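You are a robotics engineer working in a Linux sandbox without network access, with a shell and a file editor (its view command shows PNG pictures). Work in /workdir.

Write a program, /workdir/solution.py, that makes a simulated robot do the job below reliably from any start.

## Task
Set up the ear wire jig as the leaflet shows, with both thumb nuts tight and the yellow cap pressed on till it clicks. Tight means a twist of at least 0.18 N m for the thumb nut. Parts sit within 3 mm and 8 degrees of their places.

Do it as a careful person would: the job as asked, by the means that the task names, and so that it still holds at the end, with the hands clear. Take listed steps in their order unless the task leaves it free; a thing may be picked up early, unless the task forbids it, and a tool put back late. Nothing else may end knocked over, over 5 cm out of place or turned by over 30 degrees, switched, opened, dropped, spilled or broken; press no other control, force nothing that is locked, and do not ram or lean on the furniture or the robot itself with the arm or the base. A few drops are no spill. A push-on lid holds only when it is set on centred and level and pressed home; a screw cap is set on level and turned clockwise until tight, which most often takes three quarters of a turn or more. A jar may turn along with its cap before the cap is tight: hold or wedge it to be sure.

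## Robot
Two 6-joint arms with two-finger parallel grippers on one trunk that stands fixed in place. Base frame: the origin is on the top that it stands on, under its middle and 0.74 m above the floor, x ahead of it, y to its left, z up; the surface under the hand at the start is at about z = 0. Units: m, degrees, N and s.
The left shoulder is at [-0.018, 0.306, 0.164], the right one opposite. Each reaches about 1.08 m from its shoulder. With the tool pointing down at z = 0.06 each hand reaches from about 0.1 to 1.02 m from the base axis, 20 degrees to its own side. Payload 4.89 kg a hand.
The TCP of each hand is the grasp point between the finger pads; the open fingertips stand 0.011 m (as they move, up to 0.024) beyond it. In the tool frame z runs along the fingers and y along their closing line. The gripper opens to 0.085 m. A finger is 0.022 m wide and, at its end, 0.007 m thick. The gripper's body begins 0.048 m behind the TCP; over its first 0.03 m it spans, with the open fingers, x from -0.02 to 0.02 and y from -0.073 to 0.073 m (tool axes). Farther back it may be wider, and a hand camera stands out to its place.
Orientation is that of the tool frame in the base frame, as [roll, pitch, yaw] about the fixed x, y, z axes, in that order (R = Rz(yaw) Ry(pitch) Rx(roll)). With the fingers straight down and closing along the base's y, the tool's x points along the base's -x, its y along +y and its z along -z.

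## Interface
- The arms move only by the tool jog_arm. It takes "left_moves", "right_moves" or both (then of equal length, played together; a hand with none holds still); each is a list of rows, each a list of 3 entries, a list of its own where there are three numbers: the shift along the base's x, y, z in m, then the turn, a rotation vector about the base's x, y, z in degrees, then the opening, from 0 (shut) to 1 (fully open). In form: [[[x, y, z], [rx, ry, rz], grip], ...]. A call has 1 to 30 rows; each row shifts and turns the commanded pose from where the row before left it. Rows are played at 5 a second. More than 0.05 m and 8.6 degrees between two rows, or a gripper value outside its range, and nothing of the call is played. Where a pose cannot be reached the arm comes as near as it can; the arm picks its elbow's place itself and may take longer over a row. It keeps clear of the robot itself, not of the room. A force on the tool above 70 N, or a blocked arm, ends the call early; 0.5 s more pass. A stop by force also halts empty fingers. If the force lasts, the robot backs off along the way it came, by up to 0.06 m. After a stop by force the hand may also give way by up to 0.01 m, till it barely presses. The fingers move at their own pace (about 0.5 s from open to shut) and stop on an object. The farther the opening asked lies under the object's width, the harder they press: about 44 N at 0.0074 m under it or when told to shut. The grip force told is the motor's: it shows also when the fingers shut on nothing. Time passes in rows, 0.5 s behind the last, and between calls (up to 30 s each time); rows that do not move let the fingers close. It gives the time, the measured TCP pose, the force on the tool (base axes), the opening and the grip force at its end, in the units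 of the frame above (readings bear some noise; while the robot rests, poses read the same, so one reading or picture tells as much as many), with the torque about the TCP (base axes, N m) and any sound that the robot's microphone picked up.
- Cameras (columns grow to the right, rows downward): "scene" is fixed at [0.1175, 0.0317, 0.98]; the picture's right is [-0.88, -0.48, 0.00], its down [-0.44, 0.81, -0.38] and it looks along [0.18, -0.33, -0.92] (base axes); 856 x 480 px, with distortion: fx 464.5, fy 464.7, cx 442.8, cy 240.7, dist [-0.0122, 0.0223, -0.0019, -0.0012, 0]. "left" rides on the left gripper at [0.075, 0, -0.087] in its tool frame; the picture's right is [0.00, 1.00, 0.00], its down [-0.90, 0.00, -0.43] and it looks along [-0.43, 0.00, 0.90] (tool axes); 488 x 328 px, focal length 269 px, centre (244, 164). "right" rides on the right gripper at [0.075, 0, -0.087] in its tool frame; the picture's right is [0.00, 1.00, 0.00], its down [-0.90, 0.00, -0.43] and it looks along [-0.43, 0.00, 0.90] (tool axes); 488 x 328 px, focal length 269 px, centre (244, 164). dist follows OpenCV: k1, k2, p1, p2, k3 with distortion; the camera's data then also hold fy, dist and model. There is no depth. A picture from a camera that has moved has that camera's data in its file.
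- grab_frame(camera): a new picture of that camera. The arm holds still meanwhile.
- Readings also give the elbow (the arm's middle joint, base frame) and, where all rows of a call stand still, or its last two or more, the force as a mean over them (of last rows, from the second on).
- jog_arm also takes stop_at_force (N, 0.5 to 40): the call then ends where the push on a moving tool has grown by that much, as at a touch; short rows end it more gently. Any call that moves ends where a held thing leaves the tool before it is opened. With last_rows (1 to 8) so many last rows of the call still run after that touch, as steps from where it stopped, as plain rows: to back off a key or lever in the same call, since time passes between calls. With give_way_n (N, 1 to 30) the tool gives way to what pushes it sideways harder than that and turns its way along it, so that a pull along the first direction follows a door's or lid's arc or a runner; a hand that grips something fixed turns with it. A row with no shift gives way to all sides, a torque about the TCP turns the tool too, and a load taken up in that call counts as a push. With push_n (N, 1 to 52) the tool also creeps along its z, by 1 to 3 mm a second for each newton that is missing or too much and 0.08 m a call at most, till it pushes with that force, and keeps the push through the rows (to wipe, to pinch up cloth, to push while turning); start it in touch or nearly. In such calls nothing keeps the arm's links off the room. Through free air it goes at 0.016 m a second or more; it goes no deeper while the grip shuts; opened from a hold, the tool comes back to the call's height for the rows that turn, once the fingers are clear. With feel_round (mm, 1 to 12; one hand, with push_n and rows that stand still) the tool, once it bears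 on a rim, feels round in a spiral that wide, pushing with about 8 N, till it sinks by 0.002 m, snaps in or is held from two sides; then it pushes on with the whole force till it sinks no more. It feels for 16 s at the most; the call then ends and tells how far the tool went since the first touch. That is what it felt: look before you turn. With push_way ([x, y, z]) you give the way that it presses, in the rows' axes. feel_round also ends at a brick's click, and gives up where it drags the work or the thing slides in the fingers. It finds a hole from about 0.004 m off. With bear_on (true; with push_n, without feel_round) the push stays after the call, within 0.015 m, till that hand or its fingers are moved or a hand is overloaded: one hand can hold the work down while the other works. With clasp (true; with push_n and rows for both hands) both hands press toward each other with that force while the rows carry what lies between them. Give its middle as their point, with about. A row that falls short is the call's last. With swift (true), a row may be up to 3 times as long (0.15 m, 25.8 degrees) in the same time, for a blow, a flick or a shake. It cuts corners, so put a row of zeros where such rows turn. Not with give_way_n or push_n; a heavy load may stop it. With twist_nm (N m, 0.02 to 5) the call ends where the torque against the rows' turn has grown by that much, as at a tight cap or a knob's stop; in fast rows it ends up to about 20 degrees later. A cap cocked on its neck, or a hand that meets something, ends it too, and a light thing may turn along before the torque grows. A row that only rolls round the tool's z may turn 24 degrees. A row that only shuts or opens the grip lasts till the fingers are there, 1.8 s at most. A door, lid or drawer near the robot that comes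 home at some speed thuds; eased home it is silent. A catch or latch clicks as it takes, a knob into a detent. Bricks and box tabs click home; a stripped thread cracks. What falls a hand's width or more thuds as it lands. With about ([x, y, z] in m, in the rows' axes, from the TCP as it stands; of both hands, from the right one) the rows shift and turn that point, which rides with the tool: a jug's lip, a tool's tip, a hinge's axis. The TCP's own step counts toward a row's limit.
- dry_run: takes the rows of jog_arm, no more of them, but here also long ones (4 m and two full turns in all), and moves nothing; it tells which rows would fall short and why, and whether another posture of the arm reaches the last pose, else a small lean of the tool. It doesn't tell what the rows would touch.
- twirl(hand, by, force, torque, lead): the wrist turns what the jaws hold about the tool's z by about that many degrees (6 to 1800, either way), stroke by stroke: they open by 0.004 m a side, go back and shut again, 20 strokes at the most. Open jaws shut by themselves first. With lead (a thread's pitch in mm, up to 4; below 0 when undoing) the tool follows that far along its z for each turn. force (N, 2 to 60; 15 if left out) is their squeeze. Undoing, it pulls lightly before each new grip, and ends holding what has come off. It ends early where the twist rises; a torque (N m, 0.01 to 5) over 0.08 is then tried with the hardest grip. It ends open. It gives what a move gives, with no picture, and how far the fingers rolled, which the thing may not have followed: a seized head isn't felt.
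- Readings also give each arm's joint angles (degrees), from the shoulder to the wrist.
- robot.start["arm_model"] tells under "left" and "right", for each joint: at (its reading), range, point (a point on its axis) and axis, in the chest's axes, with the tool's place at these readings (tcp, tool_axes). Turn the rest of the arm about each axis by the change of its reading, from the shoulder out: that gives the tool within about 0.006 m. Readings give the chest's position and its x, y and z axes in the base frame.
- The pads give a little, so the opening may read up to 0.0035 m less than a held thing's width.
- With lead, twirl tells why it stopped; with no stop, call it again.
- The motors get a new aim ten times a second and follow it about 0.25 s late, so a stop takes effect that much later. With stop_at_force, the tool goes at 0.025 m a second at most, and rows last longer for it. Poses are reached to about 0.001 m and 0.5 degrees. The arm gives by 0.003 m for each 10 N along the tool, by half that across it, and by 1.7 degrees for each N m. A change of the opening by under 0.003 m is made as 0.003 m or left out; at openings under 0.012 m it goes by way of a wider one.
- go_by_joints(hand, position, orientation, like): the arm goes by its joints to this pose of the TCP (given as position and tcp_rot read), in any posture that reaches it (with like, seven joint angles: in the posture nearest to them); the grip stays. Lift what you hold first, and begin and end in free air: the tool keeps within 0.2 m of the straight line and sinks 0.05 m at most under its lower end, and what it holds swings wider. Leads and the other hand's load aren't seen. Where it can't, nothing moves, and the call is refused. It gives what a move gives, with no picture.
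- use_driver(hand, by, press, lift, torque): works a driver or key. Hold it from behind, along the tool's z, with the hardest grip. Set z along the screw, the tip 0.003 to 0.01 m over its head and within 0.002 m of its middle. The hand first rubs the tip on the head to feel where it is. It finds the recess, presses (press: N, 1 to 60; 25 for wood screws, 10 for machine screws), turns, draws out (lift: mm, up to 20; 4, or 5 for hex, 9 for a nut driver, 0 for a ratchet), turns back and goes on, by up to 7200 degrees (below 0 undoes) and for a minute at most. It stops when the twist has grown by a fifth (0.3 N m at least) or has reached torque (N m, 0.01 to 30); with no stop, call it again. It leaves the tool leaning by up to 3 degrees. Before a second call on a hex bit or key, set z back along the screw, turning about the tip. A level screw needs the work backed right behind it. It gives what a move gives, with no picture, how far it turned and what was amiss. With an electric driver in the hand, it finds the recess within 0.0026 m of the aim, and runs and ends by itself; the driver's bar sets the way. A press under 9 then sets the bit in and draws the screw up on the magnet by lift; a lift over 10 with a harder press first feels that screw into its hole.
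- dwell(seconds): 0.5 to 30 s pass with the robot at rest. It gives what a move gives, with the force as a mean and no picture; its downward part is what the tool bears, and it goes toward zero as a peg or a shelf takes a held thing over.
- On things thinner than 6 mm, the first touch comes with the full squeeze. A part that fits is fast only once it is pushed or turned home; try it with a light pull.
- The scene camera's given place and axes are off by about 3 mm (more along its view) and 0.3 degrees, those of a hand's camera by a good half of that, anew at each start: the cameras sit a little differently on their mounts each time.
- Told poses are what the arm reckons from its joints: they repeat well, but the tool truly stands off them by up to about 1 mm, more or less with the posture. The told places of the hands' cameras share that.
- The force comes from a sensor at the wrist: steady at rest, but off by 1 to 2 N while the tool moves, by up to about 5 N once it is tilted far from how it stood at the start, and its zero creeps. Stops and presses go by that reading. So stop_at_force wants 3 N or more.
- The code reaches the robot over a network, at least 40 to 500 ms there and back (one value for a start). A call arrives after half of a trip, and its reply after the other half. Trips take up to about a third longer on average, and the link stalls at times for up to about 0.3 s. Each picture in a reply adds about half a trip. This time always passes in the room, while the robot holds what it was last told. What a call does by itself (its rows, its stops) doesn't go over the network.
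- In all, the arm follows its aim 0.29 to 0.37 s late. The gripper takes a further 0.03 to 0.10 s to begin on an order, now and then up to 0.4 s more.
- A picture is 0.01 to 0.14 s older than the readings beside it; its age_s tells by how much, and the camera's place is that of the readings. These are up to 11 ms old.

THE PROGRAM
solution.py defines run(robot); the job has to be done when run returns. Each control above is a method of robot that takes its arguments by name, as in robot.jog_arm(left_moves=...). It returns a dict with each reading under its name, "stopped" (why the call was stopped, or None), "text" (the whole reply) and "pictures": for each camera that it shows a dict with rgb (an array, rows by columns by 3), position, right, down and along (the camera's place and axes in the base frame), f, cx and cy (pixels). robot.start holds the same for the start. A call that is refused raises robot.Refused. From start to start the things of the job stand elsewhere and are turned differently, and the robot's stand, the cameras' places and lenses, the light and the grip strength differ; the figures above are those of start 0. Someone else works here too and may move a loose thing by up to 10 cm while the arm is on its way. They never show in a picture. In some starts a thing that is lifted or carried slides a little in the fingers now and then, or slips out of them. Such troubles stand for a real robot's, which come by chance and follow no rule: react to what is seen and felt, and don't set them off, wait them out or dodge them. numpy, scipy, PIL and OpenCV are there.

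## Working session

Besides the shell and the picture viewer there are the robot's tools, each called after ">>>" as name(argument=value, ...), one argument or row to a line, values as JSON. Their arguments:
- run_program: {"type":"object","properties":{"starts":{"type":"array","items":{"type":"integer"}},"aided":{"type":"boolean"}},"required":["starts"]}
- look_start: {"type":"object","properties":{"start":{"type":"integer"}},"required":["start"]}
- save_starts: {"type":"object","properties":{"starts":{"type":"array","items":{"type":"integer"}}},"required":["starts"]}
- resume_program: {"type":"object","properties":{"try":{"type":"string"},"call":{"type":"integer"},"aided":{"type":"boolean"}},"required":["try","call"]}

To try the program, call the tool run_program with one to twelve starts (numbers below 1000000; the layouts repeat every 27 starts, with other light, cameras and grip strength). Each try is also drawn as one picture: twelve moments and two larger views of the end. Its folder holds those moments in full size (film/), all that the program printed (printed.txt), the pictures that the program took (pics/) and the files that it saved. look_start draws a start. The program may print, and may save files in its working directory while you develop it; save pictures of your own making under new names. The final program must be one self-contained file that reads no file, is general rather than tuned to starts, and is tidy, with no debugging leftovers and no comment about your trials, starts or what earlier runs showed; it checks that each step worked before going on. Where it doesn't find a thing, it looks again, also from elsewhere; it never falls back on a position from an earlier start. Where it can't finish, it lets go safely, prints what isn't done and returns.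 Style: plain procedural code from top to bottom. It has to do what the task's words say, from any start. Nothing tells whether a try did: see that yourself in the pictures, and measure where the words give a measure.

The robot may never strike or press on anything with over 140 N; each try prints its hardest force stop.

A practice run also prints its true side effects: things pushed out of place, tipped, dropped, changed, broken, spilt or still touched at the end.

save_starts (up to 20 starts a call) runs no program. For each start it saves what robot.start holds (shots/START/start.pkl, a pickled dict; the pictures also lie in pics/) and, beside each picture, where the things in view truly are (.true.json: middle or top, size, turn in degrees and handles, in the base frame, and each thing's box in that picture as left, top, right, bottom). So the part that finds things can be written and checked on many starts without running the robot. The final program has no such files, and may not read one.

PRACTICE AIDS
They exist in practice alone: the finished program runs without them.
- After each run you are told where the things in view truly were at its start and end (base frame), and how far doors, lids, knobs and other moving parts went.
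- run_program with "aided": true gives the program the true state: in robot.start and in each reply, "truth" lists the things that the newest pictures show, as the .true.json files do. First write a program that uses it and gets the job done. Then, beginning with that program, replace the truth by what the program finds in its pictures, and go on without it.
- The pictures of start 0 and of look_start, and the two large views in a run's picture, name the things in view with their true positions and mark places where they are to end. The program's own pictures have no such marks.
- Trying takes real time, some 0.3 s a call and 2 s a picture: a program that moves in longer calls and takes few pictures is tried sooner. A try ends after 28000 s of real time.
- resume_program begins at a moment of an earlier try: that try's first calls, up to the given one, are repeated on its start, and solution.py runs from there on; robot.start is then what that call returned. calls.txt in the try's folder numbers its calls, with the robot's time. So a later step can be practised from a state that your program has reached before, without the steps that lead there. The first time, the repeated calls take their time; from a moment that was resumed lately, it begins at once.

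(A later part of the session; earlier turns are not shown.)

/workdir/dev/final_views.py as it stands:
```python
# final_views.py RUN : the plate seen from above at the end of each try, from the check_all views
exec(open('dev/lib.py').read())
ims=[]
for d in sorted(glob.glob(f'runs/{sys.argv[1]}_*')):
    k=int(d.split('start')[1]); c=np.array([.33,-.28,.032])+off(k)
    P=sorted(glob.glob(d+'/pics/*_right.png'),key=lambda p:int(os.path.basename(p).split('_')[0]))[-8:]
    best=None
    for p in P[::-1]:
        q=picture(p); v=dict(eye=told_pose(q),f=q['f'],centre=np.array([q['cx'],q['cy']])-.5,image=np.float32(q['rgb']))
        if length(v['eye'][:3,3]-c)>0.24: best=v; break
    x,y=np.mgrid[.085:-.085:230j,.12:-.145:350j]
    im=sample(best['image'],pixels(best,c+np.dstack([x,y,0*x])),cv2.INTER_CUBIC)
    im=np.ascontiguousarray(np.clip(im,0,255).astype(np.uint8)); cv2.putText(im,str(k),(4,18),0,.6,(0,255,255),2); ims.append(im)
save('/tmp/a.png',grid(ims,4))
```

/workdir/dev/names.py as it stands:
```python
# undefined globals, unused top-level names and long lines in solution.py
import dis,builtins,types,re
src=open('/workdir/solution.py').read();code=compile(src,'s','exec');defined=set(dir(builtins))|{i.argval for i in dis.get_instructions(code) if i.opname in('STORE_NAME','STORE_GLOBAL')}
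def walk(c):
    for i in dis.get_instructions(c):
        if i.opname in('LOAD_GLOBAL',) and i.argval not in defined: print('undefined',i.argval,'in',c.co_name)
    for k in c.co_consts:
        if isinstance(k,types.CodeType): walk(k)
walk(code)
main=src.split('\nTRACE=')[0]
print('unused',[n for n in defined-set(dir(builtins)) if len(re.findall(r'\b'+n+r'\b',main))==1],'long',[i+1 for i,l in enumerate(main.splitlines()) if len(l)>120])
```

>>> run_program(
  starts=[341,342,343,344,345,346,347,348,349,350],
)

```text
start 341: the program ran to its end; ended at 1376 s after 588 calls; force stops 0; side effects: none; picture: runs/075_start341/film.png
truly, at the start (base frame, m): large former middle [0.455, -0.83, 0.017], turned -3.0 degrees; small former middle [0.493, -0.596, 0.017], turned -105.0 degrees; stop peg middle [0.482, -0.516, 0.017], turned -85.0 degrees; stop peg middle [0.218, -0.595, 0.017], turned 24.0 degrees; wire guide middle [0.433, -0.203, 0.006], turned 156.0 degrees; bending lever middle [0.443, -0.481, 0.013], turned -92.0 degrees; nylon roller middle [0.458, -0.317, 0.007], turned 112.0 degrees; thumb nut middle [0.396, -0.305, 0.008], turned -46.0 degrees; thumb nut middle [0.194, -0.53, 0.008], turned 152.0 degrees; ladybird spot middle [0.491, 0.008, 0.007], turned 90.0 degrees; ladybird eye middle [0.491, -0.044, 0.007], turned 90.0 degrees; ladybird collar middle [0.426, 0.03, 0.006], turned -90.0 degrees; ladybird spot middle [0.491, 0.06, 0.007], turned 90.0 degrees; ladybird eye middle [0.491, -0.094, 0.007], turned 90.0 degrees; ladybird head middle [0.427, -0.075, 0.006], turned -90.0 degrees; right wing case middle [0.312, -0.063, 0.006], turned -90.0 degrees
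truly, at the end (base frame, m): large former middle [0.304, -0.514, 0.023], turned 12.0 degrees; small former middle [0.339, -0.48, 0.023], turned -105.0 degrees; stop peg middle [0.305, -0.445, 0.023], turned -101.0 degrees; stop peg middle [0.338, -0.548, 0.023], turned -126.0 degrees; stop peg middle [0.304, -0.548, 0.023], turned -51.0 degrees; wire guide middle [0.317, -0.397, 0.026], turned 90.0 degrees; bending lever middle [0.378, -0.523, 0.033], turned -89.0 degrees; nylon roller middle [0.378, -0.491, 0.039], turned 81.0 degrees; thumb nut middle [0.283, -0.398, 0.039], turned -132.0 degrees; thumb nut middle [0.351, -0.398, 0.039], turned 167.0 degrees; pivot cap middle [0.377, -0.446, 0.04], turned 8.0 degrees; right wing case middle [0.312, -0.063, 0.006], turned -90.0 degrees; ladybird head middle [0.427, -0.075, 0.006], turned -90.0 degrees
A thumb nut is tightened to 0.40 N m.
A thumb nut is tightened to 0.40 N m.
The jig is set up.

start 342: the program ran to its end; ended at 1332 s after 602 calls; force stops 0; side effects: none; picture: runs/075_start342/film.png
truly, at the start (base frame, m): large former middle [0.452, -0.859, 0.017], turned -5.0 degrees; small former middle [0.121, -0.788, 0.017], turned 147.0 degrees; stop peg middle [0.347, -0.945, 0.017], turned -132.0 degrees; stop peg middle [0.206, -0.652, 0.017], turned -28.0 degrees; stop peg middle [0.217, -0.686, 0.017], turned 167.0 degrees; wire guide middle [0.227, -0.392, 0.006], turned 84.0 degrees; bending lever middle [0.427, -0.64, 0.013], turned -96.0 degrees; nylon roller middle [0.439, -0.508, 0.007], turned 30.0 degrees; thumb nut middle [0.191, -0.162, 0.008], turned 31.0 degrees; thumb nut middle [0.368, -0.391, 0.008], turned -66.0 degrees; pivot cap middle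 [0.247, -0.344, 0.008], turned -62.0 degrees; ladybird collar middle [0.427, -0.07, 0.006], turned -90.0 degrees; left wing case middle [0.312, -0.067, 0.006], turned -90.0 degrees; ladybird spot middle [0.491, -0.04, 0.007], turned 90.0 degrees; ladybird spot middle [0.491, -0.092, 0.007], turned 90.0 degrees; right wing case middle [0.312, -0.163, 0.006], turned -90.0 degrees
truly, at the end (base frame, m): large former middle [0.304, -0.614, 0.023], turned -5.0 degrees; small former middle [0.338, -0.58, 0.023], turned 87.0 degrees; stop peg middle [0.305, -0.648, 0.023], turned -87.0 degrees; stop peg middle [0.305, -0.546, 0.023], turned 1.0 degrees; stop peg middle [0.338, -0.648, 0.023], turned -162.0 degrees; wire guide middle [0.318, -0.498, 0.026], turned 90.0 degrees; bending lever middle [0.377, -0.622, 0.033], turned -90.0 degrees; nylon roller middle [0.378, -0.59, 0.039], turned 16.0 degrees; thumb nut middle [0.283, -0.498, 0.039], turned -78.0 degrees; thumb nut middle [0.351, -0.498, 0.039], turned -78.0 degrees; pivot cap middle [0.377, -0.546, 0.04], turned -31.0 degrees; right wing case middle [0.312, -0.163, 0.006], turned -90.0 degrees; ladybird head middle [0.427, -0.175, 0.006], turned -90.0 degrees; left wing case middle [0.312, -0.067, 0.006], turned -90.0 degrees; ladybird eye middle [0.491, -0.194, 0.007], turned 90.0 degrees
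A thumb nut is tightened to 0.37 N m.
A thumb nut is tightened to 0.37 N m.
The jig is set up.

start 343: the program ran to its end; ended at 1782 s after 787 calls; force stops 0; side effects: none; picture: runs/075_start343/film.png
truly, at the start (base frame, m): large former middle [0.32, -0.69, 0.017], turned 116.0 degrees; small former middle [0.235, -0.651, 0.011], turned 106.0 degrees; stop peg middle [0.368, -0.651, 0.017], turned -32.0 degrees; stop peg middle [0.23, -0.267, 0.006], turned 91.0 degrees; stop peg middle [0.195, -0.361, 0.017], turned -95.0 degrees; wire guide middle [0.182, -0.081, 0.006], turned -161.0 degrees; bending lever middle [0.462, -0.274, 0.013], turned -86.0 degrees; nylon roller middle [0.451, -0.021, 0.007], turned 160.0 degrees; thumb nut middle [0.391, -0.18, 0.008], turned 161.0 degrees; thumb nut middle [0.422, -0.112, 0.008], turned -34.0 degrees; pivot cap middle [0.175, -0.178, 0.008], turned 11.0 degrees; ladybird eye middle [0.491, 0.056, 0.007], turned 90.0 degrees; ladybird head middle [0.427, 0.075, 0.006], turned -90.0 degrees; ladybird eye middle [0.491, 0.106, 0.007], turned 90.0 degrees; ladybird spot middle [0.491, 0.158, 0.007], turned 90.0 degrees; right wing case middle [0.312, 0.087, 0.006], turned -90.0 degrees
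truly, at the end (base frame, m): large former middle [0.304, -0.364, 0.023], turned 70.0 degrees; small former middle [0.339, -0.329, 0.023], turned -117.0 degrees; stop peg middle [0.304, -0.398, 0.023], turned 94.0 degrees; stop peg middle [0.338, -0.398, 0.023], turned -79.0 degrees; stop peg middle [0.305, -0.296, 0.023], turned -95.0 degrees; wire guide middle [0.317, -0.248, 0.026], turned 90.0 degrees; bending lever middle [0.378, -0.373, 0.033], turned -89.0 degrees; nylon roller middle [0.377, -0.342, 0.039], turned 112.0 degrees; thumb nut middle [0.351, -0.248, 0.039], turned 148.0 degrees; thumb nut middle [0.283, -0.248, 0.039], turned -155.0 degrees; pivot cap middle [0.377, -0.296, 0.04], turned -19.0 degrees; leaflet middle [0.63, 0.38, 0.133], turned -90.0 degrees; leaf plaque middle [0.373, 0.38, 0.018], turned -90.0 degrees; leaflet middle [0.613, -0.288, 0.133], turned -93.0 degrees
A thumb nut is tightened to 0.40 N m.
Trying the thumb nut again: stopped in row 5 (right hand): the held thing left the tool; the commanded pose is now the measured one.
Trying the thumb nut again: stopped in row 1 (right hand): the held thing left the tool; the commanded pose is now the measured one.
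A thumb nut is tightened to 0.40 N m.
The jig is set up.

start 344: the program ran to its end; ended at 1445 s after 571 calls; force stops 0; side effects: none; picture: runs/075_start344/film.png
truly, at the start (base frame, m): large former middle [0.168, -0.312, 0.017], turned 84.0 degrees; small former middle [0.416, -0.561, 0.011], turned -90.0 degrees; stop peg middle [0.448, -0.344, 0.017], turned -130.0 degrees; stop peg middle [0.344, -0.634, 0.017], turned 31.0 degrees; stop peg middle [0.438, -0.453, 0.017], turned -7.0 degrees; wire guide middle [0.352, -0.109, 0.006], turned -1.0 degrees; bending lever middle [0.416, 0.031, 0.013], turned 176.0 degrees; nylon roller middle [0.168, -0.258, 0.007], turned 144.0 degrees; thumb nut middle [0.244, -0.014, 0.008], turned -64.0 degrees; thumb nut middle [0.408, -0.067, 0.008], turned -36.0 degrees; pivot cap middle [0.08, 0.003, 0.008], turned 93.0 degrees; ladybird head middle [0.427, 0.125, 0.006], turned -90.0 degrees; ladybird eye middle [0.491, 0.106, 0.007], turned 90.0 degrees; right wing case middle [0.312, 0.137, 0.006], turned -90.0 degrees; ladybird eye middle [0.491, 0.156, 0.007], turned 90.0 degrees; leaflet middle [0.592, -0.303, 0.133], turned -91.0 degrees
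truly, at the end (base frame, m): large former middle [0.305, -0.314, 0.023], turned 98.0 degrees; small former middle [0.338, -0.28, 0.023], turned -19.0 degrees; stop peg middle [0.338, -0.348, 0.023], turned -161.0 degrees; stop peg middle [0.305, -0.246, 0.023], turned -45.0 degrees; stop peg middle [0.304, -0.348, 0.023], turned -22.0 degrees; wire guide middle [0.317, -0.197, 0.026], turned -90.0 degrees; bending lever middle [0.378, -0.322, 0.033], turned -89.0 degrees; nylon roller middle [0.377, -0.291, 0.039], turned 174.0 degrees; thumb nut middle [0.283, -0.198, 0.039], turned -107.0 degrees; thumb nut middle [0.351, -0.198, 0.039], turned -51.0 degrees; pivot cap middle [0.377, -0.246, 0.04], turned -133.0 degrees; leaflet middle [0.63, 0.43, 0.133], turned -90.0 degrees; leaflet middle [0.592, -0.303, 0.133], turned -91.0 degrees
A thumb nut is tightened to 0.40 N m.
A thumb nut is tightened to 0.40 N m.
The jig is set up.

start 345: the program ran to its end; ended at 1292 s after 620 calls; force stops 0; side effects: none; picture: runs/075_start345/film.png
truly, at the start (base frame, m): large former middle [0.406, -0.776, 0.017], turned -40.0 degrees; small former middle [0.18, -0.808, 0.017], turned -111.0 degrees; stop peg middle [0.319, -0.629, 0.007], turned -40.0 degrees; stop peg middle [0.456, -0.598, 0.017], turned 16.0 degrees; wire guide middle [0.375, -0.167, 0.006], turned -176.0 degrees; bending lever middle [0.415, -0.641, 0.014], turned -93.0 degrees; nylon roller middle [0.495, -0.295, 0.007], turned -98.0 degrees; thumb nut middle [0.057, -0.167, 0.008], turned 41.0 degrees; pivot cap middle [0.279, -0.154, 0.008], turned 130.0 degrees; ladybird head middle [0.427, -0.075, 0.006], turned -90.0 degrees; right wing case middle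 [0.312, -0.063, 0.006], turned -90.0 degrees; ladybird collar middle [0.426, 0.03, 0.006], turned -90.0 degrees; ladybird eye middle [0.491, -0.044, 0.007], turned 90.0 degrees; ladybird eye middle [0.491, -0.094, 0.007], turned 90.0 degrees; left wing case middle [0.312, 0.033, 0.006], turned -90.0 degrees; ladybird spot middle [0.491, 0.008, 0.007], turned 90.0 degrees
truly, at the end (base frame, m): large former middle [0.305, -0.514, 0.023], turned -24.0 degrees; small former middle [0.339, -0.48, 0.023], turned 174.0 degrees; stop peg middle [0.304, -0.548, 0.023], turned -144.0 degrees; stop peg middle [0.304, -0.446, 0.023], turned 36.0 degrees; stop peg middle [0.338, -0.548, 0.023], turned 0.0 degrees; wire guide middle [0.317, -0.398, 0.026], turned 90.0 degrees; bending lever middle [0.378, -0.523, 0.033], turned -90.0 degrees; nylon roller middle [0.377, -0.491, 0.039], turned -128.0 degrees; thumb nut middle [0.283, -0.398, 0.039], turned -16.0 degrees; thumb nut middle [0.351, -0.398, 0.039], turned 12.0 degrees; pivot cap middle [0.377, -0.446, 0.04], turned 70.0 degrees; ladybird leg middle [0.444, 0.508, 0.005], turned 0.0 degrees; ladybird leg middle [0.444, 0.461, 0.005], turned 0.0 degrees; ladybird leg middle [0.334, 0.508, 0.005], turned 0.0 degrees; ladybird leg middle [0.334, 0.461, 0.005], turned 0.0 degrees; ladybird feeler middle [0.456, 0.402, 0.005], turned 0.0 degrees
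A thumb nut is tightened to 0.40 N m.
A thumb nut is tightened to 0.40 N m.
The jig is set up.

start 346: the program ran to its end; ended at 1468 s after 562 calls; force stops 0; side effects: none; picture: runs/075_start346/film.png
truly, at the start (base frame, m): large former middle [0.39, -0.826, 0.017], turned -153.0 degrees; stop peg middle [0.354, -0.78, 0.017], turned 84.0 degrees; wire guide middle [0.398, -0.479, 0.006], turned 11.0 degrees; bending lever middle [0.414, -0.674, 0.013], turned -101.0 degrees; thumb nut middle [0.237, -0.287, 0.008], turned 130.0 degrees; pivot cap middle [0.297, -0.339, 0.008], turned 13.0 degrees; ladybird collar middle [0.377, -0.12, 0.006], turned -90.0 degrees; ladybird spot middle [0.441, -0.09, 0.007], turned 90.0 degrees; ladybird spot middle [0.441, -0.142, 0.007], turned 90.0 degrees; leaflet middle [0.58, 0.08, 0.133], turned -90.0 degrees; left wing case middle [0.262, -0.117, 0.006], turned -90.0 degrees; ladybird eye middle [0.441, -0.194, 0.007], turned 90.0 degrees; leaf plaque middle [0.323, 0.08, 0.018], turned -90.0 degrees; ladybird head middle [0.377, -0.225, 0.006], turned -90.0 degrees; leaflet middle [0.573, -0.674, 0.133], turned -88.0 degrees; right wing case middle [0.262, -0.213, 0.006], turned -90.0 degrees
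truly, at the end (base frame, m): large former middle [0.254, -0.664, 0.023], turned -168.0 degrees; small former middle [0.289, -0.63, 0.023], turned 162.0 degrees; stop peg middle [0.254, -0.596, 0.023], turned 83.0 degrees; stop peg middle [0.254, -0.697, 0.023], turned 169.0 degrees; stop peg middle [0.288, -0.698, 0.023], turned 34.0 degrees; wire guide middle [0.267, -0.548, 0.026], turned 90.0 degrees; bending lever middle [0.327, -0.672, 0.033], turned -90.0 degrees; nylon roller middle [0.328, -0.641, 0.039], turned -150.0 degrees; thumb nut middle [0.301, -0.548, 0.039], turned 71.0 degrees; thumb nut middle [0.233, -0.548, 0.039], turned 117.0 degrees; pivot cap middle [0.327, -0.596, 0.04], turned 58.0 degrees; right wing case middle [0.262, -0.213, 0.006], turned -90.0 degrees; ladybird head middle [0.377, -0.225, 0.006], turned -90.0 degrees; left wing case middle [0.262, -0.117, 0.006], turned -90.0 degrees; ladybird eye middle [0.441, -0.244, 0.007], turned 90.0 degrees; ladybird eye middle [0.441, -0.194, 0.007], turned 90.0 degrees
A thumb nut is tightened to 0.40 N m.
A thumb nut is tightened to 0.40 N m.
The jig is set up.

start 347: the program ran to its end; ended at 1517 s after 652 calls; force stops 0; side effects: none; picture: runs/075_start347/film.png
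truly, at the start (base frame, m): large former middle [0.385, -0.483, 0.017], turned -153.0 degrees; small former middle [0.467, -0.433, 0.017], turned -104.0 degrees; stop peg middle [0.201, -0.438, 0.017], turned -75.0 degrees; stop peg middle [0.467, -0.504, 0.017], turned 46.0 degrees; stop peg middle [0.26, -0.452, 0.017], turned 94.0 degrees; wire guide middle [0.432, -0.181, 0.006], turned -106.0 degrees; bending lever middle [0.417, -0.332, 0.013], turned -92.0 degrees; nylon roller middle [0.199, 0.063, 0.007], turned -122.0 degrees; thumb nut middle [0.16, -0.272, 0.008], turned 128.0 degrees; thumb nut middle [0.213, -0.353, 0.008], turned 41.0 degrees; pivot cap middle [0.285, -0.1, 0.008], turned -41.0 degrees; ladybird eye middle [0.491, 0.056, 0.007], turned 90.0 degrees; ladybird eye middle [0.491, 0.106, 0.007], turned 90.0 degrees; ladybird head middle [0.427, 0.075, 0.006], turned -90.0 degrees; ladybird spot middle [0.491, 0.158, 0.007], turned 90.0 degrees; ladybird spot middle [0.491, 0.21, 0.007], turned 90.0 degrees
truly, at the end (base frame, m): large former middle [0.305, -0.364, 0.023], turned -78.0 degrees; small former middle [0.338, -0.33, 0.023], turned -89.0 degrees; stop peg middle [0.338, -0.398, 0.023], turned -105.0 degrees; stop peg middle [0.304, -0.398, 0.023], turned 32.0 degrees; stop peg middle [0.305, -0.296, 0.023], turned 19.0 degrees; wire guide middle [0.318, -0.248, 0.026], turned -90.0 degrees; bending lever middle [0.377, -0.373, 0.033], turned -90.0 degrees; nylon roller middle [0.377, -0.341, 0.039], turned 155.0 degrees; thumb nut middle [0.283, -0.248, 0.039], turned 56.0 degrees; thumb nut middle [0.351, -0.248, 0.039], turned -139.0 degrees; pivot cap middle [0.377, -0.296, 0.04], turned -86.0 degrees; leaflet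 middle [0.63, 0.38, 0.133], turned -90.0 degrees
Trying the wire guide again: the fingers did not close on the wire guide.
Trying the thumb nut again: the thumb nut did not come along.
A thumb nut is tightened to 0.40 N m.
A thumb nut is tightened to 0.40 N m.
The jig is set up.

start 348: the program ran to its end; ended at 1217 s after 583 calls; force stops 0; side effects: none; picture: runs/075_start348/film.png
truly, at the start (base frame, m): large former middle [0.477, -0.417, 0.017], turned -162.0 degrees; small former middle [0.506, -0.646, 0.017], turned -152.0 degrees; stop peg middle [0.197, -0.346, 0.017], turned -3.0 degrees; stop peg middle [0.489, -0.275, 0.017], turned -109.0 degrees; stop peg middle [0.225, -0.404, 0.017], turned -114.0 degrees; wire guide middle [0.524, -0.03, 0.006], turned -152.0 degrees; bending lever middle [0.335, -0.141, 0.013], turned 180.0 degrees; nylon roller middle [0.222, -0.015, 0.007], turned 161.0 degrees; thumb nut middle [0.426, -0.35, 0.008], turned -178.0 degrees; thumb nut middle [0.177, -0.276, 0.008], turned -12.0 degrees; pivot cap middle [0.198, -0.124, 0.008], turned 61.0 degrees; ladybird head middle [0.427, 0.125, 0.006], turned -90.0 degrees; leaflet middle [0.624, -0.315, 0.133], turned -92.0 degrees; ladybird eye middle [0.491, 0.106, 0.007], turned 90.0 degrees; right wing case middle [0.312, 0.137, 0.006], turned -90.0 degrees; ladybird eye middle [0.491, 0.156, 0.007], turned 90.0 degrees
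truly, at the end (base frame, m): large former middle [0.304, -0.314, 0.023], turned 168.0 degrees; small former middle [0.338, -0.28, 0.023], turned 16.0 degrees; stop peg middle [0.305, -0.348, 0.023], turned 12.0 degrees; stop peg middle [0.338, -0.348, 0.023], turned -169.0 degrees; stop peg middle [0.304, -0.246, 0.023], turned -173.0 degrees; wire guide middle [0.317, -0.198, 0.026], turned -90.0 degrees; bending lever middle [0.377, -0.323, 0.033], turned -90.0 degrees; nylon roller middle [0.377, -0.291, 0.039], turned 110.0 degrees; thumb nut middle [0.351, -0.198, 0.039], turned -156.0 degrees; thumb nut middle [0.283, -0.198, 0.039], turned -129.0 degrees; pivot cap middle [0.377, -0.246, 0.04], turned 31.0 degrees; leaflet middle [0.63, 0.43, 0.133], turned -90.0 degrees; leaf plaque middle [0.373, 0.43, 0.018], turned -90.0 degrees
A thumb nut is tightened to 0.40 N m.
A thumb nut is tightened to 0.40 N m.
Trying the bending lever again: the bending lever is no longer where it was.
The jig is set up.

start 349: the program ran to its end; ended at 1432 s after 610 calls; force stops 0; side effects: none; picture: runs/075_start349/film.png
truly, at the start (base frame, m): large former middle [0.238, -0.707, 0.017], turned -90.0 degrees; small former middle [0.24, -0.563, 0.017], turned 108.0 degrees; stop peg middle [0.473, -0.743, 0.017], turned 12.0 degrees; stop peg middle [0.243, -0.632, 0.017], turned -33.0 degrees; stop peg middle [0.474, -0.798, 0.017], turned 111.0 degrees; wire guide middle [0.147, -0.125, 0.006], turned 18.0 degrees; bending lever middle [0.435, -0.419, 0.013], turned 85.0 degrees; nylon roller middle [0.241, -0.353, 0.007], turned 124.0 degrees; thumb nut middle [0.267, -0.249, 0.008], turned 139.0 degrees; thumb nut middle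 [0.191, -0.505, 0.008], turned 124.0 degrees; pivot cap middle [0.188, -0.389, 0.008], turned 87.0 degrees; ladybird head middle [0.427, -0.075, 0.006], turned -90.0 degrees; right wing case middle [0.312, -0.063, 0.006], turned -90.0 degrees; ladybird collar middle [0.426, 0.03, 0.006], turned -90.0 degrees; ladybird eye middle [0.491, -0.044, 0.007], turned 90.0 degrees; ladybird eye middle [0.491, -0.094, 0.007], turned 90.0 degrees
truly, at the end (base frame, m): large former middle [0.304, -0.514, 0.023], turned -113.0 degrees; small former middle [0.338, -0.48, 0.023], turned 48.0 degrees; stop peg middle [0.305, -0.446, 0.023], turned 27.0 degrees; stop peg middle [0.338, -0.548, 0.023], turned -4.0 degrees; stop peg middle [0.304, -0.547, 0.023], turned 111.0 degrees; wire guide middle [0.317, -0.397, 0.026], turned -90.0 degrees; bending lever middle [0.378, -0.523, 0.033], turned -90.0 degrees; nylon roller middle [0.378, -0.491, 0.039], turned -162.0 degrees; thumb nut middle [0.283, -0.398, 0.039], turned 78.0 degrees; thumb nut middle [0.351, -0.398, 0.039], turned 167.0 degrees; pivot cap middle [0.377, -0.446, 0.04], turned 116.0 degrees; ladybird leg middle [0.444, 0.508, 0.005], turned 0.0 degrees; ladybird leg middle [0.444, 0.461, 0.005], turned 0.0 degrees; ladybird leg middle [0.334, 0.508, 0.005], turned 0.0 degrees; ladybird leg middle [0.334, 0.461, 0.005], turned 0.0 degrees; ladybird feeler middle [0.456, 0.402, 0.005], turned 0.0 degrees
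A thumb nut is tightened to 0.40 N m.
A thumb nut is tightened to 0.40 N m.
Trying the bending lever again: the bending lever is no longer where it was.
The jig is set up.

start 350: the program ran to its end; ended at 1419 s after 633 calls; force stops 0; side effects: none; picture: runs/075_start350/film.png
truly, at the start (base frame, m): large former middle [0.339, -0.348, 0.023], turned 122.0 degrees; stop peg middle [0.396, -0.49, 0.006], turned -1.0 degrees; stop peg middle [0.431, -0.399, 0.017], turned -100.0 degrees; wire guide middle [0.35, -0.061, 0.006], turned 136.0 degrees; bending lever middle [0.454, -0.214, 0.013], turned 100.0 degrees; nylon roller middle [0.171, -0.031, 0.007], turned 120.0 degrees; thumb nut middle [0.198, -0.193, 0.008], turned 44.0 degrees; thumb nut middle [0.468, -0.006, 0.008], turned -69.0 degrees; pivot cap middle [0.112, -0.055, 0.008], turned -28.0 degrees; leaflet middle [0.599, -0.378, 0.133], turned -90.0 degrees; ladybird eye middle [0.491, 0.106, 0.007], turned 90.0 degrees; ladybird head middle [0.427, 0.125, 0.006], turned -90.0 degrees; ladybird eye middle [0.491, 0.156, 0.007], turned 90.0 degrees; right wing case middle [0.312, 0.137, 0.006], turned -90.0 degrees; ladybird spot middle [0.491, 0.208, 0.007], turned 90.0 degrees; ladybird collar middle [0.426, 0.23, 0.006], turned -90.0 degrees
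truly, at the end (base frame, m): large former middle [0.304, -0.314, 0.023], turned 122.0 degrees; small former middle [0.338, -0.28, 0.023], turned -172.0 degrees; stop peg middle [0.305, -0.348, 0.023], turned 138.0 degrees; stop peg middle [0.305, -0.246, 0.023], turned -171.0 degrees; stop peg middle [0.338, -0.348, 0.023], turned -130.0 degrees; wire guide middle [0.317, -0.198, 0.026], turned 90.0 degrees; bending lever middle [0.377, -0.322, 0.033], turned -90.0 degrees; nylon roller middle [0.377, -0.291, 0.039], turned 60.0 degrees; thumb nut middle [0.351, -0.198, 0.039], turned 22.0 degrees; thumb nut middle [0.283, -0.198, 0.039], turned -96.0 degrees; pivot cap middle [0.377, -0.246, 0.04], turned -74.0 degrees; leaflet middle [0.63, 0.43, 0.133], turned -90.0 degrees; leaflet middle [0.599, -0.378, 0.133], turned -90.0 degrees
A thumb nut is tightened to 0.40 N m.
A thumb nut is tightened to 0.40 N m.
The jig is set up.
```

```bash
cd /workdir && rm -f /tmp/a.png && python dev/final_views.py 075 && cmp solution.py runs/075_start350/solution.py && echo "solution.py is the one that ran" && python dev/names.py && sed -n 1,25p solution.py && grep -n "print(" solution.py && grep -n -i "start [0-9]\|trial\|earlier run\|debug\|truth\|TODO" solution.py
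```

```text
solution.py is the one that ran
unused ['run'] long []
"""Sets up the ear wire jig with the right arm and its hand camera.

The program finds the jig's plate, surveys the bench, and then takes the leaflet's steps in their
order: find the part, plan a grasp that suits both its present place and its seat, carry it over,
feel it home, fasten it, and look whether it sits.  Poses are 4 x 4 matrices in the base frame.
Lengths are in metres, except in the drawings made with block() and drum(), which are in mm.
"""
import contextlib
import functools
import itertools
from collections import Counter

import cv2
import numpy as np
from scipy.sparse.csgraph import dijkstra
from scipy.spatial.transform import Rotation

# ---------------------------------------------------------------- poses and solids

MM = 0.001
UP = np.array([0.0, 0.0, 1.0])
inverse = np.linalg.inv


def length(v):
1745:        print(f"A thumb nut is tightened to {torque:.2f} N m.")
1925:                print(f"Trying the {kind} again: {troubles[-1]}.")
1995:        print("The pivot cap had come up, and has clicked home again.")
2024:        print("The jig is set up.")
2027:        print(f"Stopped, as {why}.  Not fitted: {', '.join(missing.elements()) or 'none, but not all is checked'}.")
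```

View /tmp/a.png

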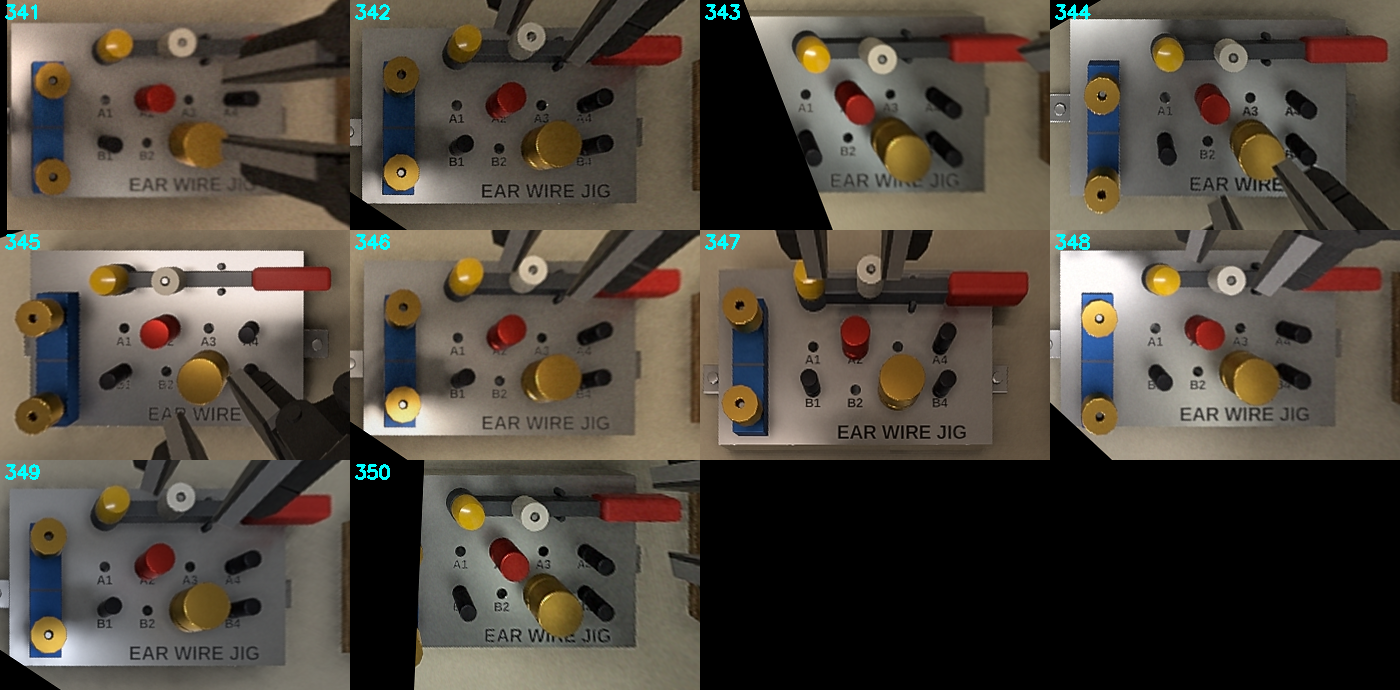

